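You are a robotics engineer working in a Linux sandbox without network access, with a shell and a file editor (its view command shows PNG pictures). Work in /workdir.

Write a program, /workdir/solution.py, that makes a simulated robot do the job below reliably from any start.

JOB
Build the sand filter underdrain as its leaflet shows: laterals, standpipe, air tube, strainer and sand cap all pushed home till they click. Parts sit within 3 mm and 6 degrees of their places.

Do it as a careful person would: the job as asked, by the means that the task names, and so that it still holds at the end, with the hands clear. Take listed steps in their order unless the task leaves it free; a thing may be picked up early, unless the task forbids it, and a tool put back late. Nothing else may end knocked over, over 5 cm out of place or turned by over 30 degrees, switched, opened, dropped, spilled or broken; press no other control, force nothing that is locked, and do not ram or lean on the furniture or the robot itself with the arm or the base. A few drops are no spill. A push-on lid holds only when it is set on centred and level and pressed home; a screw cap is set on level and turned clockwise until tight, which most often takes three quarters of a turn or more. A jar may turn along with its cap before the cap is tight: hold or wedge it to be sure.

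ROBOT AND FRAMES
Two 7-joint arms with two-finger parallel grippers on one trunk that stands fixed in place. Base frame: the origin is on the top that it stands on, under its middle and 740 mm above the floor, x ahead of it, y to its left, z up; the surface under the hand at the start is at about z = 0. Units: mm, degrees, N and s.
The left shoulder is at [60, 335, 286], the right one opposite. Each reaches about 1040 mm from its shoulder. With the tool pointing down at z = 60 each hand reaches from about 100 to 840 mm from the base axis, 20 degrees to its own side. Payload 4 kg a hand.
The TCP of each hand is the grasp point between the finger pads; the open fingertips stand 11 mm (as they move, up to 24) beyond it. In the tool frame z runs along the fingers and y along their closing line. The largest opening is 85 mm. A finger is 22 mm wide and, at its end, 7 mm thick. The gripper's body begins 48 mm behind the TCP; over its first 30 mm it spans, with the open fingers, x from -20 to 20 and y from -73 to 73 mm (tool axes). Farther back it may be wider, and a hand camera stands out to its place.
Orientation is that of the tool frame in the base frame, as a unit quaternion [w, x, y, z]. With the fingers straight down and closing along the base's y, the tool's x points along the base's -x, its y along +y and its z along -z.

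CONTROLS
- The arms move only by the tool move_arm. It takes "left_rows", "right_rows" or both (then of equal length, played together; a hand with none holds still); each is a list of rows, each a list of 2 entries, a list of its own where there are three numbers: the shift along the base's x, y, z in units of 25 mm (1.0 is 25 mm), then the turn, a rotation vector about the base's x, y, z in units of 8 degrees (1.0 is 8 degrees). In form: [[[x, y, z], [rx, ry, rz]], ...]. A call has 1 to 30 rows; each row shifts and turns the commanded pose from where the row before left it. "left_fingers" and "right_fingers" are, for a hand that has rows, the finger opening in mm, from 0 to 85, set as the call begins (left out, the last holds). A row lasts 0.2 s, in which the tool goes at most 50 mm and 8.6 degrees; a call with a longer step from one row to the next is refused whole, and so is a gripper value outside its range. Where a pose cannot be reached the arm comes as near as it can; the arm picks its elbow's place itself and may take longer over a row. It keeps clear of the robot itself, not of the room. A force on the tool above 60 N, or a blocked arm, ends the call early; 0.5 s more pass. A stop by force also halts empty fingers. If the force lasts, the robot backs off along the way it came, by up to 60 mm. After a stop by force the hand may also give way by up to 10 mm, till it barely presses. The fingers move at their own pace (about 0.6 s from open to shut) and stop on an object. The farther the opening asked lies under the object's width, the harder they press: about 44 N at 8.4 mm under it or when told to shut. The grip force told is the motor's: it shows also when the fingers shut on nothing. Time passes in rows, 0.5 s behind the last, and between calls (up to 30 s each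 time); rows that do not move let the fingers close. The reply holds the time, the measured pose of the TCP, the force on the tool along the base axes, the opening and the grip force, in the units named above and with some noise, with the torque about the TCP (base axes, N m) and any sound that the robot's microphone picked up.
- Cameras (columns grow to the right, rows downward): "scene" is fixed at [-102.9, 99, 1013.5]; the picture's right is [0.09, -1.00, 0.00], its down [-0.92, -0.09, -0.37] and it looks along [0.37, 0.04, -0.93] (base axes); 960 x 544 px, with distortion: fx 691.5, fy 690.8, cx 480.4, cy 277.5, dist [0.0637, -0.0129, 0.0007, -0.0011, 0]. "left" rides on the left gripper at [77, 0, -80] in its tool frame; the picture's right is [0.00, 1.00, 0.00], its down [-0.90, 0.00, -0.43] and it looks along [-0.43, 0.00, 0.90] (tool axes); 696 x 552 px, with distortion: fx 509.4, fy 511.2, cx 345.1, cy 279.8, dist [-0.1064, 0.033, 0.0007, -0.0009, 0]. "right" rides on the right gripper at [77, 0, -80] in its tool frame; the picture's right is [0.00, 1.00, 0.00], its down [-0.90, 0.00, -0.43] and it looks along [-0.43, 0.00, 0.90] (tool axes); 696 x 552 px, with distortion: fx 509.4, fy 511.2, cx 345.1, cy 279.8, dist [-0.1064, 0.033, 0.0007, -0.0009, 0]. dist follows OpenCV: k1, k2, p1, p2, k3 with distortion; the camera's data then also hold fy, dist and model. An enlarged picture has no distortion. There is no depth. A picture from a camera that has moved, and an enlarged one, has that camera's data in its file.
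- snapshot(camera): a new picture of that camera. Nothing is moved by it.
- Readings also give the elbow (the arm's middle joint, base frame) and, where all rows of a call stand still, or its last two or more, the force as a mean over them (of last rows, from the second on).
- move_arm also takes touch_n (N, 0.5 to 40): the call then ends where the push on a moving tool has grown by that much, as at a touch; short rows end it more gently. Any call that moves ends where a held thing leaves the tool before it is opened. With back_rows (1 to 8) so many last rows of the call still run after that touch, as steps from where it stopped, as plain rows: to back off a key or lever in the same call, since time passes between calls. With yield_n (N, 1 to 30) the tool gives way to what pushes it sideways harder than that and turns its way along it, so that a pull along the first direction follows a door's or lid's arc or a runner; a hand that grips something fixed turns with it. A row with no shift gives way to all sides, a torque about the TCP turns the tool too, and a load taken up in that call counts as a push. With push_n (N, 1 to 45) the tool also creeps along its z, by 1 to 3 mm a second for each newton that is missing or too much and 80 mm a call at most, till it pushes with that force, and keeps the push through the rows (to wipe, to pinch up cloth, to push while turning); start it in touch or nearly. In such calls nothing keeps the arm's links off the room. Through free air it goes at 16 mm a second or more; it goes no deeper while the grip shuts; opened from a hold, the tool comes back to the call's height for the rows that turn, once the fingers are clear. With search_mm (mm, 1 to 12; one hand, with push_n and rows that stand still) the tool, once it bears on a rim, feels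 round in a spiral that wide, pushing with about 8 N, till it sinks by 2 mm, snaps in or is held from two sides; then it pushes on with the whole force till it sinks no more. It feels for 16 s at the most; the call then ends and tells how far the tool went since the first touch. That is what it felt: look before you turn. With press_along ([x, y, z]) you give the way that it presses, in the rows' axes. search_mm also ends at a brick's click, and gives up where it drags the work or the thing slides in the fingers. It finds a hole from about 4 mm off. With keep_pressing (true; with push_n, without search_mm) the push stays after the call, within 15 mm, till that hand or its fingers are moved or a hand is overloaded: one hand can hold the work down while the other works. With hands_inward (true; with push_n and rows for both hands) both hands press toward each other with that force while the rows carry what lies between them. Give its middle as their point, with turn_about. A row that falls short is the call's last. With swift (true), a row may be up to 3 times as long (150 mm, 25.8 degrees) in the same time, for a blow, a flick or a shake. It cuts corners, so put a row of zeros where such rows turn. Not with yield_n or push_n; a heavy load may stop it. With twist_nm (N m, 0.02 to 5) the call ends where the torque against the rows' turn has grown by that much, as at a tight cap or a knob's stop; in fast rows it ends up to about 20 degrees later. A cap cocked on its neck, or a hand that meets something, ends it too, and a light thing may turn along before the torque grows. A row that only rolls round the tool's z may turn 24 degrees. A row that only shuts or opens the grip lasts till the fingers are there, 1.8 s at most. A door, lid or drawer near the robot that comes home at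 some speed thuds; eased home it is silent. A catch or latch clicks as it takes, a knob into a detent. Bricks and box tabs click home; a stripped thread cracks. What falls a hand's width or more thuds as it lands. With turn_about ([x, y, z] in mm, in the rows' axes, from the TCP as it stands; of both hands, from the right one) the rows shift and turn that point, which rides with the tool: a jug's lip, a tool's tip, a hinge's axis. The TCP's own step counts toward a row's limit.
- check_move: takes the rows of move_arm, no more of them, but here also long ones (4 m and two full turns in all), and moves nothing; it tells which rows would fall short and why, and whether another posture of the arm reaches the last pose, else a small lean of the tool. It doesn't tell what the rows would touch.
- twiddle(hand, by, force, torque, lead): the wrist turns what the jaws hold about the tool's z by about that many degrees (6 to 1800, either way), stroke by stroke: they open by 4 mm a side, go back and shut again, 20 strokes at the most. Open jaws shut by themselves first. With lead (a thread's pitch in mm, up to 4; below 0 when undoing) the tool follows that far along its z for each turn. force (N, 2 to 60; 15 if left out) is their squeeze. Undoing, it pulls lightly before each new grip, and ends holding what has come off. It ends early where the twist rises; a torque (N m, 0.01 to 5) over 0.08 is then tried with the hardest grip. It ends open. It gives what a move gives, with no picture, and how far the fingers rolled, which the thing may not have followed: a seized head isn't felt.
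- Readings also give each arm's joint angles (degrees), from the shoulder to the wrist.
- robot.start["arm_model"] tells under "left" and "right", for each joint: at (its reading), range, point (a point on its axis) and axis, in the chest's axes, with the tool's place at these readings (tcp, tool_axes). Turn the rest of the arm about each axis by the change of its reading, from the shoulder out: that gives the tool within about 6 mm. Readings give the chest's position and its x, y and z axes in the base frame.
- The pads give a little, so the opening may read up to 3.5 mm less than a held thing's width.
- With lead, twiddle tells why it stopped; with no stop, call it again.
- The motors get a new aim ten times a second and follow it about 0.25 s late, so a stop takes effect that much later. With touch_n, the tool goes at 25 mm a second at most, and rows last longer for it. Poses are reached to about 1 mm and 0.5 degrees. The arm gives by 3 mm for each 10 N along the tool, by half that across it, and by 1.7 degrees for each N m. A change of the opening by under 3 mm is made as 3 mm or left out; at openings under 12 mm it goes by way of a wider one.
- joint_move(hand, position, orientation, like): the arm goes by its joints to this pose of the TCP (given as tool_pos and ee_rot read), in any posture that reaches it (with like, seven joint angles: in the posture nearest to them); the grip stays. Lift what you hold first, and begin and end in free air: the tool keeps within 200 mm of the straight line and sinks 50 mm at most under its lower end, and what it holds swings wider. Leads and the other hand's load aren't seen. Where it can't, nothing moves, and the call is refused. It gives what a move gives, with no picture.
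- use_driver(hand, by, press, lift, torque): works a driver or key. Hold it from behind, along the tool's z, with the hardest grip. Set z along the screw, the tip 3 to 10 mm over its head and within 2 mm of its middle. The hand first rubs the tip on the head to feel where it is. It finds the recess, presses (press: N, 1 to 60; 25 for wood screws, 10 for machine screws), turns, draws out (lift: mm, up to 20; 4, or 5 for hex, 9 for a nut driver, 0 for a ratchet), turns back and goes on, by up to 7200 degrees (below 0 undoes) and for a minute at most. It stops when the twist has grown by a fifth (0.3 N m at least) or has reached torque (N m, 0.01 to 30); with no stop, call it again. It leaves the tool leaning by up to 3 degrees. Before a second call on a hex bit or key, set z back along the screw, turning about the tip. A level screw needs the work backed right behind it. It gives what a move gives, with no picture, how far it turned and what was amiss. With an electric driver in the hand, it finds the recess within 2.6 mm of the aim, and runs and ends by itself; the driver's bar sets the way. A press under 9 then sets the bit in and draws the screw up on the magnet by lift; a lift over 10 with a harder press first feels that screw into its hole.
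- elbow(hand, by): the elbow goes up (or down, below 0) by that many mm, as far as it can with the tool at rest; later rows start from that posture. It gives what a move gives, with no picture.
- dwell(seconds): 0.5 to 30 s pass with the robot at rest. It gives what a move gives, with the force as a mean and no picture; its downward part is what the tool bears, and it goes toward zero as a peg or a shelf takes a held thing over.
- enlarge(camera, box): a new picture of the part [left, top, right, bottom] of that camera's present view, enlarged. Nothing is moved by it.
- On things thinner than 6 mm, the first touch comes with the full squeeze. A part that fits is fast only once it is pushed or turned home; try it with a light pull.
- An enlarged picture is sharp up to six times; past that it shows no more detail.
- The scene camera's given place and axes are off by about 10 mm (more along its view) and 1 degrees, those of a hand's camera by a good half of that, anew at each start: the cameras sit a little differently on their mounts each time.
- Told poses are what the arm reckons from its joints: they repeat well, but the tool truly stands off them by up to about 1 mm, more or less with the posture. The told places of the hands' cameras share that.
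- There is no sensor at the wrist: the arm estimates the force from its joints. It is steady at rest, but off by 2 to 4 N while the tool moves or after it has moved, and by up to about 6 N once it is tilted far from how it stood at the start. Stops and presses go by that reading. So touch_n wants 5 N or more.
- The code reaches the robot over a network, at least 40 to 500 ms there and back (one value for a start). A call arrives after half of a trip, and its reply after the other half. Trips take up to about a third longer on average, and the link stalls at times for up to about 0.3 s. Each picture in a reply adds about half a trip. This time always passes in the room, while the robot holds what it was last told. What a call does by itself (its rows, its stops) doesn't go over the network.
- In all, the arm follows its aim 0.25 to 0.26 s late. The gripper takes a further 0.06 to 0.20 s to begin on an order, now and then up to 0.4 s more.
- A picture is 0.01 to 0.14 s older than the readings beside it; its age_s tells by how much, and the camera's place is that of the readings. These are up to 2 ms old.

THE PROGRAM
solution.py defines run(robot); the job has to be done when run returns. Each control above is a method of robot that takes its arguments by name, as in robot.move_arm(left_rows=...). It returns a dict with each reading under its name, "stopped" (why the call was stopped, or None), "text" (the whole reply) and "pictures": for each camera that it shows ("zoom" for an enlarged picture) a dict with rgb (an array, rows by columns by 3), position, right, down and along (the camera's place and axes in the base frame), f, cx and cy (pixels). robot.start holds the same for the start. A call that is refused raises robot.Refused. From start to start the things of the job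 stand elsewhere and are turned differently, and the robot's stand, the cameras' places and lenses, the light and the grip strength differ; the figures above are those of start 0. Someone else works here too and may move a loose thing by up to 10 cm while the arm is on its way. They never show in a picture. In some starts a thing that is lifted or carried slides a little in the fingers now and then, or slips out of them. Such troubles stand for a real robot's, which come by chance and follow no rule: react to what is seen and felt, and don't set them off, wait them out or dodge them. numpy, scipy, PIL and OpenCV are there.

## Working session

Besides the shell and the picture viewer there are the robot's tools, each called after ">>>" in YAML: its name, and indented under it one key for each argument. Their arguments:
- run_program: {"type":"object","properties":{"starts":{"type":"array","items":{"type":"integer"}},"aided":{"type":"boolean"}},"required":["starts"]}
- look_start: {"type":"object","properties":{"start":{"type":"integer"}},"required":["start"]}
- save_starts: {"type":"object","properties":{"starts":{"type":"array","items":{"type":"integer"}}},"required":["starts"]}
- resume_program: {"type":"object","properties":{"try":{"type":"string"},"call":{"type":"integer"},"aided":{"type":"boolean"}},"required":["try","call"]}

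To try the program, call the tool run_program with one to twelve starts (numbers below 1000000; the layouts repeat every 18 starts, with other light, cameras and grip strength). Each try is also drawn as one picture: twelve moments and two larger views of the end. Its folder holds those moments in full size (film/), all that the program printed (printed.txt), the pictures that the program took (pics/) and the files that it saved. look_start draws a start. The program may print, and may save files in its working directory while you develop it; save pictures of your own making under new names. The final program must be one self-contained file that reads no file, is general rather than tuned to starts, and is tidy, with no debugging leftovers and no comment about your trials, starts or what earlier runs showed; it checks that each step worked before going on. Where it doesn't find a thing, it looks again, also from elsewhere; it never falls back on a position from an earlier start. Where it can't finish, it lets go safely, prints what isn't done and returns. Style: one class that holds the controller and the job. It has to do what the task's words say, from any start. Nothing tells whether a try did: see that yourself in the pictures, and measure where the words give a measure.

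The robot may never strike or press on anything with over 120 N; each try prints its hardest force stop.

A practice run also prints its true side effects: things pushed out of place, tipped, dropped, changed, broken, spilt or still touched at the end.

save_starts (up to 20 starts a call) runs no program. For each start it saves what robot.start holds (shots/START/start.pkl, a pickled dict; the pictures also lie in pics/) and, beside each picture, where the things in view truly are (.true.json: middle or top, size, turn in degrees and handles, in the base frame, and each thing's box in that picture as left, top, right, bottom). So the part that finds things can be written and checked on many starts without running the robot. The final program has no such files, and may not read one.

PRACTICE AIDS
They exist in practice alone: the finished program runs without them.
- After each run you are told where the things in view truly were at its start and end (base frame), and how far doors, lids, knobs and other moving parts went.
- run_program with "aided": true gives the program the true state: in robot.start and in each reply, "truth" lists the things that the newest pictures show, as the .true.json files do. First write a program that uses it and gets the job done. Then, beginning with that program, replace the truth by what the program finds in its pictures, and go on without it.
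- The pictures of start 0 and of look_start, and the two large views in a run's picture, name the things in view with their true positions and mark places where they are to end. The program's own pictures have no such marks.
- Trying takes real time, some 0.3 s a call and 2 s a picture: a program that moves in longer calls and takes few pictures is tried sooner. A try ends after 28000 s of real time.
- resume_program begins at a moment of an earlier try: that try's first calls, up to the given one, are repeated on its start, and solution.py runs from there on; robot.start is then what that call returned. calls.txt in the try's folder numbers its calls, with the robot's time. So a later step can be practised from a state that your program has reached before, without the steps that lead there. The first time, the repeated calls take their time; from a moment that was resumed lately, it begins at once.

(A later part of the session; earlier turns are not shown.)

```bash
cd /workdir; cat src/00_head.py src/10_models.py src/20_class.py
```

```text
"""Builds the sand filter underdrain in the order of its leaflet.

The parts are found with the hand cameras, by colour and by fitting their outlines to the
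pictures. Grips and arm paths are chosen against a model of the table. Each part is measured
in the hand over its seat, slid in gently and then pushed till it clicks.
Lengths are in mm, angles in degrees, forces in N; a pose is a 4 x 4 matrix.
"""
from contextlib import suppress
from itertools import product
from types import SimpleNamespace as Record

import cv2
import numpy as np
from numpy.linalg import inv, norm
from scipy.ndimage import gaussian_filter1d
from scipy.optimize import least_squares
from scipy.sparse.csgraph import dijkstra
from scipy.spatial.distance import cdist
from scipy.spatial.transform import Rotation

X, Y, Z = np.eye(3)
OTHER = {"left": "right", "right": "left"}


def turn(axis, degrees):
    return Rotation.from_rotvec(np.multiply.outer(np.radians(degrees), axis)).as_matrix()


def frame(position=(0, 0, 0), rotation=np.eye(3)):
    position, rotation = np.asarray(position, float), np.asarray(rotation, float)
    pose = np.zeros(np.broadcast_shapes(position.shape[:-1], rotation.shape[:-2]) + (4, 4))
    pose[..., :3, :3], pose[..., :3, 3], pose[..., 3, 3] = rotation, position, 1
    return pose


def spin(axis, degrees):
    return frame(rotation=turn(axis, degrees))


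def moved(pose, points):
    return points @ pose[..., :3, :3].swapaxes(-1, -2) + pose[..., None, :3, 3]


def unit(vectors):
    return vectors / np.maximum(norm(vectors, axis=-1, keepdims=True), 1e-9)


def screw(step):
    """The pose for a step of three shifts and a rotation vector."""
    return frame(step[..., :3], Rotation.from_rotvec(step[..., 3:], degrees=True).as_matrix())


def between(start, goal):
    """The shift and the rotation vector from one pose to another."""
    twist = Rotation.from_matrix(goal[:3, :3] @ start[:3, :3].T)
    return np.r_[(goal - start)[:3, 3], twist.as_rotvec(degrees=True)]


def block(xs, ys, zs, pose=np.eye(4)):
    """A solid is its pose and (half sizes in x, y and z, corner radius, bore radius)."""
    spans = np.array([xs, ys, zs], float)
    return pose @ frame(spans.mean(1)), (*np.ptp(spans, axis=1) / 2, 0, 0)


def barrel(radius, low, high, bore=0, pose=np.eye(4)):
    return pose @ frame((0, 0, (low + high) / 2)), (radius, radius, (high - low) / 2, radius, bore)


def distance(solids, points, limit):
    """Signed distance from each point to the nearest solid, up to a limit."""
    flat = points.reshape(-1, 3)
    best = np.broadcast_to(limit, points.shape[:-1]).astype(float).ravel()
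    columns = flat.T.copy()
    for pose, (a, b, h, corner, bore) in solids:
        extent = np.abs(pose[:3, :3]) @ (a, b, h)
        near = np.flatnonzero(np.abs(columns[2] - pose[2, 3]) < extent[2] + best.clip(0))
        for k in (1, 0):
            near = near[np.abs(columns[k, near] - pose[k, 3]) < extent[k] + best[near].clip(0)]
        if len(near):
            x, y, z = np.abs((flat[near] - pose[:3, 3]) @ pose[:3, :3]).T
            u, v = x - a + corner, y - b + corner
            side = np.hypot(u.clip(0), v.clip(0)) + np.maximum(u, v).clip(None, 0) - corner
            if bore:
                side = np.maximum(side, bore - np.hypot(x, y))
            end = z - h
            gap = np.hypot(side.clip(0), end.clip(0)) + np.maximum(side, end).clip(None, 0)
            best[near] = np.minimum(best[near], gap)
    return best.reshape(points.shape[:-1])


def finger_reach(width):
    """How far the fingertips stand beyond the TCP at this opening."""
    return min(24.0, np.sqrt(57.15 ** 2 - (width / 2 - 4.9) ** 2) - 32)


def hand_balls(width, play=0):
    """The gripper as rows of (x, y, z, radius), from that opening to one wider by play."""
    tip, y = finger_reach(width), (width + play) / 2
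    finger = [(x, y + 3.5, tip - z, 4) for x in (-8, 0, 8) for z in (3.2, 11, 20, 30)]
    finger += [(x, y + 9, tip - z, 5) for x in (-4, 4) for z in (11, 22, 33)]
    finger += [(x, y + out, tip - 49, 11) for x in (-8, 8) for out in (5, 19)]
    finger += [(0, (y + 80) / 2, -58, 14), (0, 54, -80, 17)]
    finger += [(x, 11, -60, 13) for x in (-9, 9)] + [(0, 22, -84, 25)]
    body = [(0, 0, z, 46) for z in (-125, -160, -195)]
    body += [(-42, 0, -102, 28), (82, 0, -101, 25), (52, 0, -116, 22)]
    body += [(58, side, -155, 31) for side in (-26, 26)]
    return np.array(finger + [(x, -y, z, r) for x, y, z, r in finger] + body, float)


WRIST_TORQUE = 8800     # N mm that a wrist joint may be loaded with
UPPER_ARM_BALLS = 8
BATCH = 120             # paths that are examined at once
ARMS_APART = 15         # extra room between the two arms
FREE_AIR = (25, 15)     # room kept on the way from one place to another: as a rule, and at least
ROAD_MAPS = [(15, 1), (35, 1), (15, 14), (70, 1), (10, 8), (25, 20), (50, 1)]    # scatter, strides recalled
STRIDE = np.array([25, 25, 30, 30, 35, 30, 60])
REST = {"left": (380, 640, 400), "right": (440, -480, 400)}
FINGER_PLAY = (14, 7)   # how much wider than a part the fingers open: as a rule, and in a tight place
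HOVER = 8               # gap before a seat at which a part is lined up
HARDEST_PUSH, HOLDING_PUSH = 50, 38
JAM = 9                 # a push that a part does not need while it slides freely
OVERRUN = 5             # how far past home a push may go
CATCH_ZONE = 6          # this near home, what resists is the catch
NUDGES = [(0, 0), (1.8, 0), (-1.8, 0), (0, 0), (3.6, 0), (-3.6, 0), (0, 1.8), (0, -1.8)]
RIM_WIDTH = 28          # opening at which the fingertips stand on the hub's ring
TUBE_OFFSET = 36        # from the standpipe's axis to the air tube's
BOARD_TOP = 9
BOARD_HALF = np.array([165, 310])
FAINT_EDGE = 0.014      # relative change of brightness per step at an edge that barely shows
AT_TUBE = frame((-TUBE_OFFSET, 0, 0))
BRANCHES = range(30, 390, 60)

MIDDLE = (310, 85, BOARD_TOP)    # about where work lies in front of the robot
SLANTS = np.array([(a, b) for a in (0, -10, 10, -20, 20) for b in (0, -10, 10, -20, 20)])
VIEWPOINTS = [((270, 85, 0), (0, 0), 560), ((230, 260, 0), (0, 0), 520), ((230, -120, 0), (0, 0), 520),
              ((400, 85, 0), (0, 10), 480), ((120, 85, 0), (0, 20), 480), ((250, 480, 0), (0, 0), 520),
              ((250, -330, 0), (0, 0), 520)]
HUB_VIEWS = [(70, (-20, 0), (40, -30, 0)), (0, (0, 30), (0, 40, 0)), (-70, (20, 0), (-20, -40, 0))]
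CELL = 2
CHART = np.moveaxis(np.mgrid[-60:620:CELL, -420:620:CELL, 25:26], 0, -1)[:, :, 0].astype(float)
CORNERS = np.array([(x, y, z) for x in (-1, 1) for y in (-1, 1) for z in (-1, 1)])
WHITE = [(-0.2, -0.06), (0.09, 0.25), (-0.25, 2)]

# The table and the robot's own stand, in the base frame.
STAND = [
    block((-900, 1500), (-1500, 1500), (-200, 0)),
    barrel(52, 0, 55), barrel(28, 50, 120), block((-115, 80), (-30, 30), (92, 120)),
    barrel(24, 0, 235, pose=frame((5, 0, 113), turn(Y, -12.4))),
    barrel(28, 0, 700, pose=frame((-45, 0, 340), turn(Y, -4.8))),
    block((-700, -70), (-5, 5), (0, 1000)),    # keeps the arms from going round behind the mast
    *[barrel(58, 0, 300, pose=frame((60, y, 0))) for y in (-332, 332)],
]

# What stands round the board, in its frame: leaflets behind it, clothes and a rack beside it.
SURROUNDINGS = [
    block((0, 500), (-320, 550), (0, 320), frame((175, 0, -BOARD_TOP), turn(Y, 30))),
    block((0, 500), (-720, -322), (0, 295), frame((73, 0, -BOARD_TOP), turn(Y, 30))),
    block((0, 500), (-1100, -705), (0, 295), frame((-15, 0, -BOARD_TOP), turn(Y, 32))),
    block((-200, 80), (-640, -335), (-BOARD_TOP, 14)),
    block((-200, 180), (325, 720), (-BOARD_TOP, 14)),
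    block((-450, -60), (-900, -600), (-BOARD_TOP, 250)),
]


def upright(pose):
    """The nearest pose that stands level at the height of the board."""
    return frame((*pose[:2, 3], BOARD_TOP), turn(Z, np.degrees(np.arctan2(*pose[1::-1, 0]))))


def loop(corners):
    """The straight edges of a closed figure."""
    return list(zip(corners, np.roll(corners, -1, axis=0)))


def hub_lines():
    corners = turn(Z, np.arange(0, 360, 60)) @ (50.6 * X)
    mouth = turn(X, np.arange(0, 360, 30)) @ (8.8 * Y) + (44, 0, 30)
    lines = loop(corners + 13 * Z) + loop(corners + 46.3 * Z)
    return lines + [edge for a in BRANCHES for edge in loop(mouth @ turn(Z, -a))]


def beside(leans, sinks, places, flip=0, penalty=0):
    """Grips from a part's side, as (penalty, pose of the fingertips); the first are the best.

    The hand leans back from the leading end. The pads' deepest corner lies at a place along
    the part, and sinks that far past its axis.
    """
    return [(penalty + 8 * i + 15 * j + 10 * k, frame((sink, 0, place), turn(Y, 90 + lean))
             @ frame(np.copysign(11, lean) * X, turn(Z, flip)))
            for i, lean in enumerate(leans) for j, sink in enumerate(sinks)
            for k, place in enumerate(places)]


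def astride(middle, sinks, rolls=(0,), leans=range(0, 181, 15)):
    """Grips across a part's middle from any side; the fingertips sink that far past it."""
    return [(20 + 25 * i + abs(shift) + abs(roll) / 2, spin(Z, roll) @ frame(middle * Z, turn(Y, lean))
             @ frame((shift, 0, sink), turn(Z, flip)))
            for i, sink in enumerate(sinks) for shift in (0, 7, -7) for roll in rolls
            for lean in leans for flip in (0, 180)]


def behind(leans, low, rolls=(0,), flips=(0,), before=3):
    """Grips over a part's rear end; the pads' lowest corner is at that height, before the axis."""
    return [(8 * i + 5 * j + 10 * k, spin(Z, roll) @ frame((-11 if lean == 90 else -before, 0, low),
             turn(Y, 90 + lean)) @ frame(-11 * X, turn(Z, flip)))
            for i, lean in enumerate(leans) for j, roll in enumerate(rolls)
            for k, flip in enumerate(flips)]


def describe(length, radius, colour, solids, turned=(), lines=(), stripes=(), rests=(0,),
             twins=(0,), raised=0, width=0, grips=(), turning_grips=(), seats=(), depth=0,
             catch=CATCH_ZONE, clicks=True, grooves=0, pushes=None, push_width=0):
    """A kind of part. Its origin is at the end that goes on first; z points to its other end.

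    colour: ranges of log red/green, log blue/green and log green, against the board's wood.
    turned: round bodies as (place along x, corners of the section as radius and height).
    lines: straight edges. stripes: (radius, height) of the edges of marks round it.
    grooves: the width of dark lines on it that are to be overlooked.
    rests: the tilts in which it can rest. twins: turns in which it looks much the same.
    raised: how far above the table it may lie. width: what the fingers span.
    grips: those that it can be fitted with. turning_grips: others, to lay it over with.
    pushes: how the fingertips, open by push_width, can press on its rear end.
    seats: its places in the hub's frame. depth: how far it slides from first touch to home.
    catch: this near home, what stops it in the fingers is the end of its seat and not a jam.
    """
    pushes = pushes or behind((90,), length)
    thin = radius < 6
    return Record(**locals(), members=None)


KINDS = {
    "board": describe(
        0, 350, [(-0.07, 0.12), (-0.16, 0.08), (-0.8, 2)], raised=BOARD_TOP,
        lines=loop(np.array([(165, 310, 0), (-165, 310, 0), (-165, -310, 0), (165, -310, 0)])),
        solids=[block((-165, 165), (-310, 310), (-BOARD_TOP, 0)),
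                barrel(47, 0, 10, 43, frame((-20, 0, 0))),
                *[block((-146, 150), (y - 4.5, y + 4.5), (0, 18)) for y in (207.5, 292)],
                *[block((x - 5, x + 5), (-307, -257), (0, 18)) for x in (-102, 62)],
                *[block((140, 158), (y - 4, y + 4), (0, 18)) for y in (-255, -97)]]),
    "hub": describe(
        70, 51, [(-0.25, -0.07), (0.15, 0.4), (-2, -0.48)], twins=range(0, 360, 60),
        lines=hub_lines(),
        turned=[(0, [(21.5, 46.3), (21.5, 70), (17.9, 70), (16.4, 68.5), (16.4, 46.3)]),
                (-TUBE_OFFSET, [(8, 46.3), (8, 62.2), (5.5, 62.2), (4.2, 60.9), (4.2, 46.3)])],
        solids=[*[block((-25.3, 25.3), (-43.8, 43.8), (13, 46.3), spin(Z, a)) for a in (0, 60, 120)],
                barrel(42, 0, 20), barrel(21.5, 40, 70, 16.4), barrel(8, 40, 62.2, 4.2, AT_TUBE)]),
    "lateral": describe(
        124, 14, WHITE, rests=[90], twins=[0, 180], raised=4, grooves=1,
        turned=[(0, [(0, 0), (6.7, 0), (8, 1.3), (8, 14), (14, 14), (14, 20), (12.5, 20),
                     (12.5, 120), (9.5, 124), (0, 124)])],
        solids=[barrel(8, 0, 124), barrel(14, 14, 20), barrel(12.5, 14, 121)],
        width=25, grips=(beside((45, 35, 55, 25), (14, 9), (60,))
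                         + beside((12, 0, -15), (14, 9), (60,), penalty=110)),
        turning_grips=astride(68, (9, 4)), pushes=behind((45, 55, 35, 22, 10), 124, flips=(0, 180), before=0),
        seats=[spin(Z, a) @ frame((30, 0, 30), turn(Y, 90)) for a in BRANCHES], depth=14, catch=3.5),
    "standpipe": describe(
        240, 19.5, [(-0.24, -0.07), (0.19, 0.38), (-0.7, 0.15)], rests=[90], twins=[0, 180], raised=2.5,
        turned=[(0, [(13.5, 0), (14.8, 0), (16, 1.25), (16, 150), (19.5, 150), (19.5, 154),
                     (16, 154), (16, 238.75), (14.8, 240), (13.5, 240)])],
        solids=[barrel(16, 0, 240, 13.5), barrel(19.5, 150, 154)],
        width=32, grips=beside((45, 35, 25), (16, 11), (90,)),
        turning_grips=astride(120, (11, 5)),
        push_width=22, seats=[frame(46 * Z)], depth=24),
    "air tube": describe(
        232, 5, [(-2, -0.28), (0.42, 2), (-1, 1)], rests=[90], raised=13,
        turned=[(0, [(0, 0), (3, 0), (4, 1), (4, 231), (3, 232), (0, 232)])],
        solids=[barrel(4, 0, 232)],
        width=8, grips=beside((45, 35, 55, 25, 10), (9, 3), (90,)), turning_grips=astride(116, (3, 0)),
        seats=[AT_TUBE @ frame(46 * Z)], depth=16),
    "brace": describe(
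        12, 20.5, [(-0.18, 0.2), (-2, -0.28), (-1.5, 1)],
        turned=[(0, [(17.75, 0), (20.5, 0), (20.5, 12), (17.75, 12), (16.55, 10.8), (16.55, 1.2)]),
                (-TUBE_OFFSET, [(6.1, 0), (8.5, 0), (8.5, 12), (6.1, 12), (4.6, 10.5), (4.6, 1.5)])],
        solids=[barrel(20.5, 0, 12, 16.55), barrel(8.5, 0, 12, 4.6, AT_TUBE),
                block((-30, -18), (-4, 4), (1, 11))],
        width=41, grips=behind((50,), 2, (180, 160, 200, 140, 220, 40, -40), (180, 0)),
        turning_grips=astride(6, (4, 2), (0, 22, -22, 44, -44), range(135, 226, 15)),
        seats=[frame(200 * Z)], depth=86, catch=2.5, clicks=False),
    "basket": describe(
        50, 26.5, WHITE, rests=[0, 90, 180], twins=range(0, 360, 45),
        turned=[(0, [(18, 0), (21, 0), (21, 6), (26.5, 16), (26.5, 48.2), (25.5, 50), (16.65, 50),
                     (16.65, 1.4)])],
        solids=[barrel(21, 0, 50, 16.65), barrel(26.5, 13, 50, 16.65)],
        width=53, grips=behind((90, 70), 26) + beside((50, 40, 60), (16,), (35,)),
        turning_grips=astride(32, (14, 8, 3)),
        seats=[frame(212 * Z)], depth=74, catch=2.5, clicks=False),
    "strainer": describe(
        26, 8, WHITE, rests=[90, 0, 180], twins=[0, 180],
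        stripes=[(8, z + edge) for z in (12.5, 15.5, 18.5, 21.5) for edge in (-0.25, 0.25)],
        turned=[(0, [(4.2, 12), (4.2, 1.2), (5.6, 0), (8, 0), (8, 24.5), (6.4, 26), (0, 26), (0, 12)])],
        solids=[barrel(8, 0, 26, 4.2), barrel(8, 12, 26)],
        width=16, grips=beside((45, 55, 35), (6,), (17,)) + behind((90,), 12),
        turning_grips=astride(13, (6, 3)),
        seats=[AT_TUBE @ frame(267 * Z)], depth=11),
    "cap": describe(
        18, 20, [(0.24, 2), (0.04, 2), (-2, 1)], rests=[0, 90, 180], twins=[0, 180],
        turned=[(0, [(16.3, 14), (16.3, 1.3), (17.6, 0), (20, 0), (20, 16.5), (18.5, 18), (0, 18),
                     (0, 14)])],
        solids=[barrel(20, 0, 18, 16.3), barrel(20, 14, 18)],
        width=40, grips=behind((90, 70), 3) + beside((55,), (10,), (11,)),
        turning_grips=astride(9, (7, 4, 2)),
        seats=[frame(271 * Z)], depth=15),
}

Trouble = RuntimeError


class Builder:
    """The controller and the job."""

    def __init__(self, robot):
        self.robot, self.now = robot, robot.start
        self.random = np.random.default_rng(0)
        self.clicked = False
        self.arms = {}
        for hand in OTHER:
            self.read_arm(hand)
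        self.room = STAND + [block((80, 900), (-900, 900), (0, 200))]
        self.things = [
            Record(kind=kind, pose=None, grip=None, seat=None, home=False, presses=0, last=None)
            for kind in ("board", "hub", *["lateral"] * 6, "standpipe", "air tube", "brace",
                         "basket", "strainer", "cap")]
        self.board, self.hub, *self.parts = self.things
        self.hub.seat = np.eye(4)
        self.hand, self.play = "right", FINGER_PLAY[0]
        self.setbacks, self.shunned, self.chosen = 0, [], None
```

```bash
cd /workdir; cat src/30_arm.py
```

```text
    # ------------------------------------------------------------------ kinematics

    def read_arm(self, hand):
        """The joint axes of an arm with all its joints at zero."""
        model, chest = self.now["arm_model"][hand], np.array(self.now["chest position"])
        axes = Rotation.from_matrix(np.array(model["tool_axes"]).T).as_matrix()
        arm = self.arms[hand] = Record(
            axes=unit(np.array(model["axis"])), points=model["point"] + chest,
            tool=frame(model["tcp"] + chest, axes), limit=np.array(model["range"], float).T)
        arm.tool, arm.points, arm.axes = (
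            v[0] for v in self.forward(hand, -np.array([model["at"]])))
        arm.shoulder = np.append(arm.points[0, :2], arm.points[1, 2])
        arm.lengths = np.diff([*arm.points[[1, 3, 5], 2], arm.tool[2, 3]])
        picture = self.now["pictures"][hand]
        arm.mount = inv(self.tool(hand)) @ self.camera_pose(picture)
        arm.correction, arm.load, arm.wood, arm.trail = np.eye(4), None, None, [self.joints(hand)]

    def joints(self, hand):
        return np.array(self.now[hand + "_joint angles"], float)

    def tool(self, hand):
        rotation = Rotation.from_quat(np.roll(self.now[hand + "_ee_rot"], -1))
        return frame(self.now[hand + "_tool_pos"], rotation.as_matrix())

    def forward(self, hand, postures):
        """Tool poses, points on the joint axes and those axes, for rows of joint angles."""
        arm = self.arms[hand]
        pose = np.tile(np.eye(4), (len(postures), 1, 1))
        points, axes = [], []
        for axis, point, angles in zip(arm.axes, arm.points, postures.T):
            axes.append(pose[:, :3, :3] @ axis)
            points.append(pose[:, :3, :3] @ point + pose[:, :3, 3])
            rotation = turn(axis, angles)
            pose = pose @ frame(point - rotation @ point, rotation)
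        return pose @ arm.tool, np.stack(points, 1), np.stack(axes, 1)

    def follow(self, hand, postures, goals):
        """The nearest postures that reach the goals, and which of them are sound."""
        for _ in range(5):
            pose, points, axes = self.forward(hand, postures)
            twist = Rotation.from_matrix(goals[:, :3, :3] @ pose[:, :3, :3].swapaxes(1, 2))
            miss = np.c_[(goals - pose)[:, :3, 3] / 300, twist.as_rotvec()]
            rates = np.concatenate([np.cross(axes, pose[:, None, :3, 3] - points) / 300, axes], 2)
            square = rates.swapaxes(1, 2) @ rates + 1e-4 * np.eye(6)
            step = (rates @ np.linalg.solve(square, miss[..., None]))[..., 0]
            step /= np.maximum(1, np.abs(step).max(1, keepdims=True) / 0.4)
            postures = postures + np.degrees(step)
        low, high = self.arms[hand].limit
        inside = ((postures > low + 5) & (postures < high - 5)).all(1)
        return postures, inside & (norm(miss, axis=1) < 0.003)

    def postures(self, hand, goals):
        """Postures for each goal, over the elbow's places: (the goals' indices, postures)."""
        arm = self.arms[hand]
        upper, fore, wrist = arm.lengths
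        index, swivel, shoulder_side, wrist_side = (v.ravel() for v in np.meshgrid(
            np.arange(len(goals)), np.radians([-70, -45, -20, 0, 20, 45, 70]), [1, -1], [1, -1]))
        goals = goals[index]
        span = goals[:, :3, 3] - wrist * goals[:, :3, 2] - arm.shoulder
        length, ahead = norm(span, axis=1, keepdims=True), unit(span)
        along = (upper ** 2 - fore ** 2 + length ** 2) / (2 * length)
        aside = unit(np.cross(Z, ahead))
        out = np.cos(swivel)[:, None] * np.cross(ahead, aside) + np.sin(swivel)[:, None] * aside
        elbow = along * ahead + np.sqrt((upper ** 2 - along ** 2).clip(1)) * out
        angles, rotation = [], np.tile(np.eye(3), (len(goals), 1, 1))
        for link, side in ((elbow, shoulder_side), (span - elbow, 1), (goals[:, :3, 2], wrist_side)):
            x, y, z = np.einsum("nji,nj->in", rotation, link)
            angles += list(np.degrees([np.arctan2(side * y, side * x),
                                       side * np.arctan2(np.hypot(x, y), z)]))
            rotation = rotation @ turn(Z, angles[-2]) @ turn(Y, angles[-1])
        rest = rotation.swapaxes(1, 2) @ goals[:, :3, :3] @ arm.tool[:3, :3].T
        angles.append(np.degrees(np.arctan2(rest[:, 1, 0], rest[:, 0, 0])))
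        guess = np.array(angles).T * np.sign(arm.axes[:, 1] + arm.axes[:, 2])
        keep = ((guess > arm.limit[0]) & (guess < arm.limit[1])).all(1)
        if not keep.any():
            return index[keep], guess[keep]
        found, sound = self.follow(hand, guess[keep], goals[keep])
        return index[keep][sound], found[sound]

    def strength(self, hand, postures, directions):
        """The pushes along these directions that the wrist joints can bear."""
        pose, points, axes = self.forward(hand, postures)
        levers = (np.cross(axes, pose[:, None, :3, 3] - points)[:, 4:] * directions[:, None]).sum(2)
        return WRIST_TORQUE / np.abs(levers).max(1).clip(1)

    def awkwardness(self, hand, postures):
        """A cost for nearness to joint limits and to singular postures."""
        low, high = self.arms[hand].limit
        limits = np.exp(-np.minimum(postures - low, high - postures) / 8).sum(-1)
        straight = np.exp(-(postures[..., [1, 3, 5]] / (10, 30, 15)) ** 2).sum(-1)
        flipped = (postures[..., [1, 5]] < 0).sum(-1)
        return 60 * limits + 30 * straight + 30 * flipped + 0.25 * np.abs(postures[..., 2])

    # ------------------------------------------------------------------ clearance

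    def solids(self, without=None):
        """The room and all that stands in it."""
        return self.room + self.neighbours(without)

    def neighbours(self, thing):
        return [solid for other in self.things if other is not thing and other.pose is not None
                for solid in self.solids_of(other.kind, other.pose)]

    @staticmethod
    def solids_of(kind, pose):
        return [(pose @ local, size) for local, size in KINDS[kind].solids]

    @staticmethod
    def part_balls(kind, pose):
        shape = KINDS[kind]
        count = int(np.ceil(shape.length / max(shape.radius, 10)))
        centres = np.outer((np.arange(count) + 0.5) * shape.length / count, Z)
        balls = np.c_[centres, np.full(count, shape.radius)]
        if kind == "brace":
            balls = np.r_[balls, [(-TUBE_OFFSET, 0, 6, 9)]]
        return np.c_[moved(pose, balls[:, :3]), balls[:, 3]]

    def carried_balls(self, hand):
        """The gripper as it is now, with what it holds, in the tool's frame."""
        balls, load = hand_balls(self.now[hand + "_width"]), self.arms[hand].load
        return balls if load is None else np.r_[balls, self.part_balls(load.kind, load.grip)]

    def arm_balls(self, hand, postures, carried):
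        """Centres and radii of balls along the upper arm, the forearm, the wrist and the hand."""
        pose, points, _ = self.forward(hand, postures)
        shoulder = np.broadcast_to(self.arms[hand].shoulder, points[:, 3].shape)
        flange = pose[:, :3, 3] - 225 * pose[:, :3, 2]
        chain = [shoulder, points[:, 3], points[:, 5], flange]
        links = [np.linspace(a, b, n + 1, axis=1)[:, 1:]
                 for a, b, n in zip(chain, chain[1:], (UPPER_ARM_BALLS, 7, 2))]
        centres = np.concatenate(links + [moved(pose, carried[:, :3])], 1)
        return centres, np.r_[[58] * UPPER_ARM_BALLS, [56] * 7, [48] * 2, carried[:, 3]]

    def gaps(self, hand, postures, carried, solids, other=None):
        """For each posture, the free space round each ball; other is the other arm's posture."""
        centres, radii = self.arm_balls(hand, postures, carried)
        gaps = distance(solids, centres, radii + 40) - radii
        other = self.joints(OTHER[hand]) if other is None else other
        others, sizes = self.arm_balls(OTHER[hand], other[None], self.carried_balls(OTHER[hand]))
        big = radii > 10
        apart = cdist(centres[:, big].reshape(-1, 3), others[0, sizes > 10]) - sizes[sizes > 10]
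        apart = apart.min(1).reshape(len(postures), -1) - radii[big] - ARMS_APART
        gaps[:, big] = np.minimum(gaps[:, big], apart)
        beyond = slice(UPPER_ARM_BALLS + 7, None)
        shoulder = self.arms[hand].shoulder
        upper = unit(centres[:, :1] - shoulder)
        offset = centres[:, beyond] - shoulder
        along = (offset * upper).sum(2, keepdims=True).clip(0, self.arms[hand].lengths[0])
        own = norm(offset - along * upper, axis=2) - radii[beyond] - 60
        gaps[:, beyond] = np.minimum(gaps[:, beyond], own)
        gaps[:, :3] = 40
        return gaps

    def stations(self, hand, paths, carried, solids, other=None):
        """Ways to take the tool along short paths of poses, from a posture at the first pose.

        Gives the indices of the paths that can be followed, the postures and their costs.
        """
        index, room = np.arange(len(paths)), np.zeros(len(paths))
        for k in range(paths.shape[1]):
            gaps = distance(solids, moved(paths[index, k], carried[:, :3]), carried[:, 3] + 20)
            gaps -= carried[:, 3]
            room[index] += 8 * np.exp(-gaps.clip(0) / 4).sum(1) / paths.shape[1]
            index = index[gaps.min(1, initial=1) > 0.5]
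        nothing = index[:0], np.zeros((0, paths.shape[1], 7)), np.zeros(0)
        if not len(index):
            return nothing
        chosen, first = self.postures(hand, paths[index, 0])
        index, track = index[chosen], first[:, None]
        cost = room[index]
        for k in range(paths.shape[1]):
            if not len(index):
                return nothing
            posture, sound = self.follow(hand, track[:, -1], paths[index, k])
            gap = self.gaps(hand, posture, carried[carried[:, 3] > 20], solids, other).min(1)
            swing = np.abs(posture - track[:, -1]).max(1)
            cost = cost + 0.3 * swing + (self.awkwardness(hand, posture)
                                         + 60 * np.exp(-gap.clip(0) / 12)) / paths.shape[1]
            keep = sound & (gap > 3) & (swing < 45)
            index, cost = index[keep], cost[keep]
            track = np.concatenate([track, posture[:, None]], 1)[keep]
        return index, track[:, 1:], cost

    @staticmethod
    def effort(starts, goals):
        """The cost of going by the joints from each start to each goal."""
        weights = np.array([1, 1, 0.8, 0.8, 0.6, 0.8, 0.4])
        return 0.35 * cdist(np.reshape(starts, (-1, 7)) * weights, np.reshape(goals, (-1, 7)) * weights)

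    def route(self, hand, goal):
        """Postures that lead to the goal through free air, from a lazily checked road map.

        The map is drawn round the two ends, and also round the way that the arm has come.
        """
        solids, carried = self.solids(), self.carried_balls(hand)
        ends = np.array([self.joints(hand), goal])
        at_ends, margin = self.gaps(hand, ends, carried, solids).min(1), FREE_AIR[0]

        def free(postures):
            needed = (at_ends - 2 + 0.7 * cdist(postures, ends)).min(1).clip(None, margin)
            return self.gaps(hand, postures, carried, solids).min(1) > needed

        def passable(a, b):
            return free(np.linspace(a, b, int(np.abs(a - b).max() / 2) + 2)).all()

        if passable(*ends):
            return [goal]
        low, high = self.arms[hand].limit
        thrice = np.r_[ends, ends, ends]
        raised = frame(np.outer([50, 50, 120, 120, 220, 220], Z)) @ self.forward(hand, thrice)[0]
        landmarks = np.r_[ends, self.follow(hand, thrice, raised)[0]]
        for margin, (spread, memory) in product(FREE_AIR, ROAD_MAPS):
            anchors = np.r_[landmarks, self.arms[hand].trail[-memory:]]
            first, second = anchors[self.random.integers(len(anchors), size=(2, 250))]
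            mixed = first + self.random.random((250, 1)) * (second - first)
            mixed += self.random.normal(size=(250, 7)) * spread * self.random.random((250, 1))
            nodes = np.r_[anchors[2:], mixed].clip(low + 8, high - 8)
            nodes = np.r_[ends, nodes[free(nodes)][:90]]
            lengths, checked = self.effort(nodes, nodes) + 4, set()
            for _ in range(250):
                before = dijkstra(lengths, indices=1, return_predecessors=True)[1]
                if before[0] < 0:
                    break
                path = [0]
                while path[-1] != 1:
                    path.append(before[path[-1]])
                for a, b in zip(path, path[1:]):
                    if (a, b) not in checked and not passable(nodes[a], nodes[b]):
                        lengths[a, b] = lengths[b, a] = 0
                        lengths[[a, b]] *= 1.03
                        break
                    checked.add((a, b))
                else:
                    return list(nodes[path[1:]])
        raise Trouble(f"the {hand} arm finds no free way")

    # ------------------------------------------------------------------ motion

    def command(self, control, **arguments):
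        """Calls a control and keeps its readings; gives the reason for a stop, if any."""
        self.now = getattr(self.robot, control)(**arguments)
        self.clicked = self.clicked or "snap" in str(self.now.get("heard"))
        return self.now["stopped"]

    def rows(self, hand, rows, fingers=None, **options):
        if fingers is not None:
            options[hand + "_fingers"] = float(np.clip(fingers, 0, 85))
        rows = (np.reshape(rows, (-1, 2, 3)) / [[25], [8]]).tolist()
        return self.command("move_arm", **{hand + "_rows": rows}, **options)

    def set_fingers(self, hand, width):
        self.rows(hand, np.zeros(6), fingers=width)

    def slide(self, hand, goal, pace=25, **options):
        """Takes the tool straight to a pose, by at most pace mm a row."""
        step = between(self.tool(hand), goal)
        count = min(30, int(max(norm(step[:3]) / pace, norm(step[3:]) / 5)) + 1)
        return self.rows(hand, [step / count] * count, **options)

    def stride(self, hand, posture, splits=2):
        """One short move by the joints; a refused one is split up, and at last done straight."""
        start, pose = self.joints(hand), self.forward(hand, posture[None])[0][0]
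        quaternion = np.roll(Rotation.from_matrix(pose[:3, :3]).as_quat(), 1)
        try:
            stopped = self.command("joint_move", hand=hand, position=pose[:3, 3].tolist(),
                                   orientation=quaternion.tolist(), like=posture.tolist())
        except self.robot.Refused:
            if splits:
                self.stride(hand, (start + posture) / 2, splits - 1)
                return self.stride(hand, posture, splits - 1)
            stopped = self.slide(hand, pose)
        if stopped:
            raise Trouble(f"the {hand} arm was stopped on its way: {stopped}")
        self.arms[hand].trail.append(posture)

    def travel(self, hand, goal):
        """Takes the arm to a posture, in strides short enough to stay on the planned way."""
        for _ in range(4):
            if np.abs(goal - self.joints(hand)).max() < 1:
                return
            for corner in self.route(hand, goal):
                start = self.joints(hand)
                count = int((np.abs(corner - start) / STRIDE).max()) + 1
                for posture in np.linspace(start, corner, count + 1)[1:]:
                    self.stride(hand, posture)
                    astray = np.abs(posture - self.joints(hand)).max() > 20
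                    if astray:
                        break
                if astray:
                    break
            else:
                return
        raise Trouble(f"the {hand} arm does not follow its way")

    def rest_posture(self, hand):
        """Where the arm waits, beside the board and above all that stands there."""
        goals = frame(REST[hand], turn(Z, np.arange(0, 360, 30)) @ turn(Y, 180))
        postures = self.postures(hand, goals)[1]
        cost = self.effort(self.joints(hand), postures)[0] + self.awkwardness(hand, postures)
        return postures[np.argmin(cost + 0.5 * np.abs(postures[:, [2, 4, 6]]).sum(1))]

    def rest(self, hand):
        if norm(self.tool(hand)[:3, 3] - REST[hand]) > 20:
            self.travel(hand, self.rest_posture(hand))

    def aim_camera(self, hand, target, reach, headings, slants):
        """Points a hand's camera at a target from that far away, if it can.

        The headings are those of the picture's top; slants are tilts of the view about x and y.
        """
        views = np.array([turn(X, a) @ turn(Y, b) @ turn(Z, heading - 90) @ turn(X, 180)
                          for heading in headings for a, b in slants])
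        cameras = frame(target - reach * views[:, :, 2], views)
        solids = self.solids()
        index, track, cost = self.stations(hand, (cameras @ inv(self.arms[hand].mount))[:, None],
                                           self.carried_balls(hand) + (0, 0, 0, 15), solids)
        if not len(index):
            return False
        slant = np.tile(norm(np.subtract(slants, slants[0]), axis=1), len(headings))
        cost += self.effort(self.joints(hand), track[:, 0])[0] + 2 * slant[index]
        self.travel(hand, track[np.argmin(cost), 0])
        return True
```

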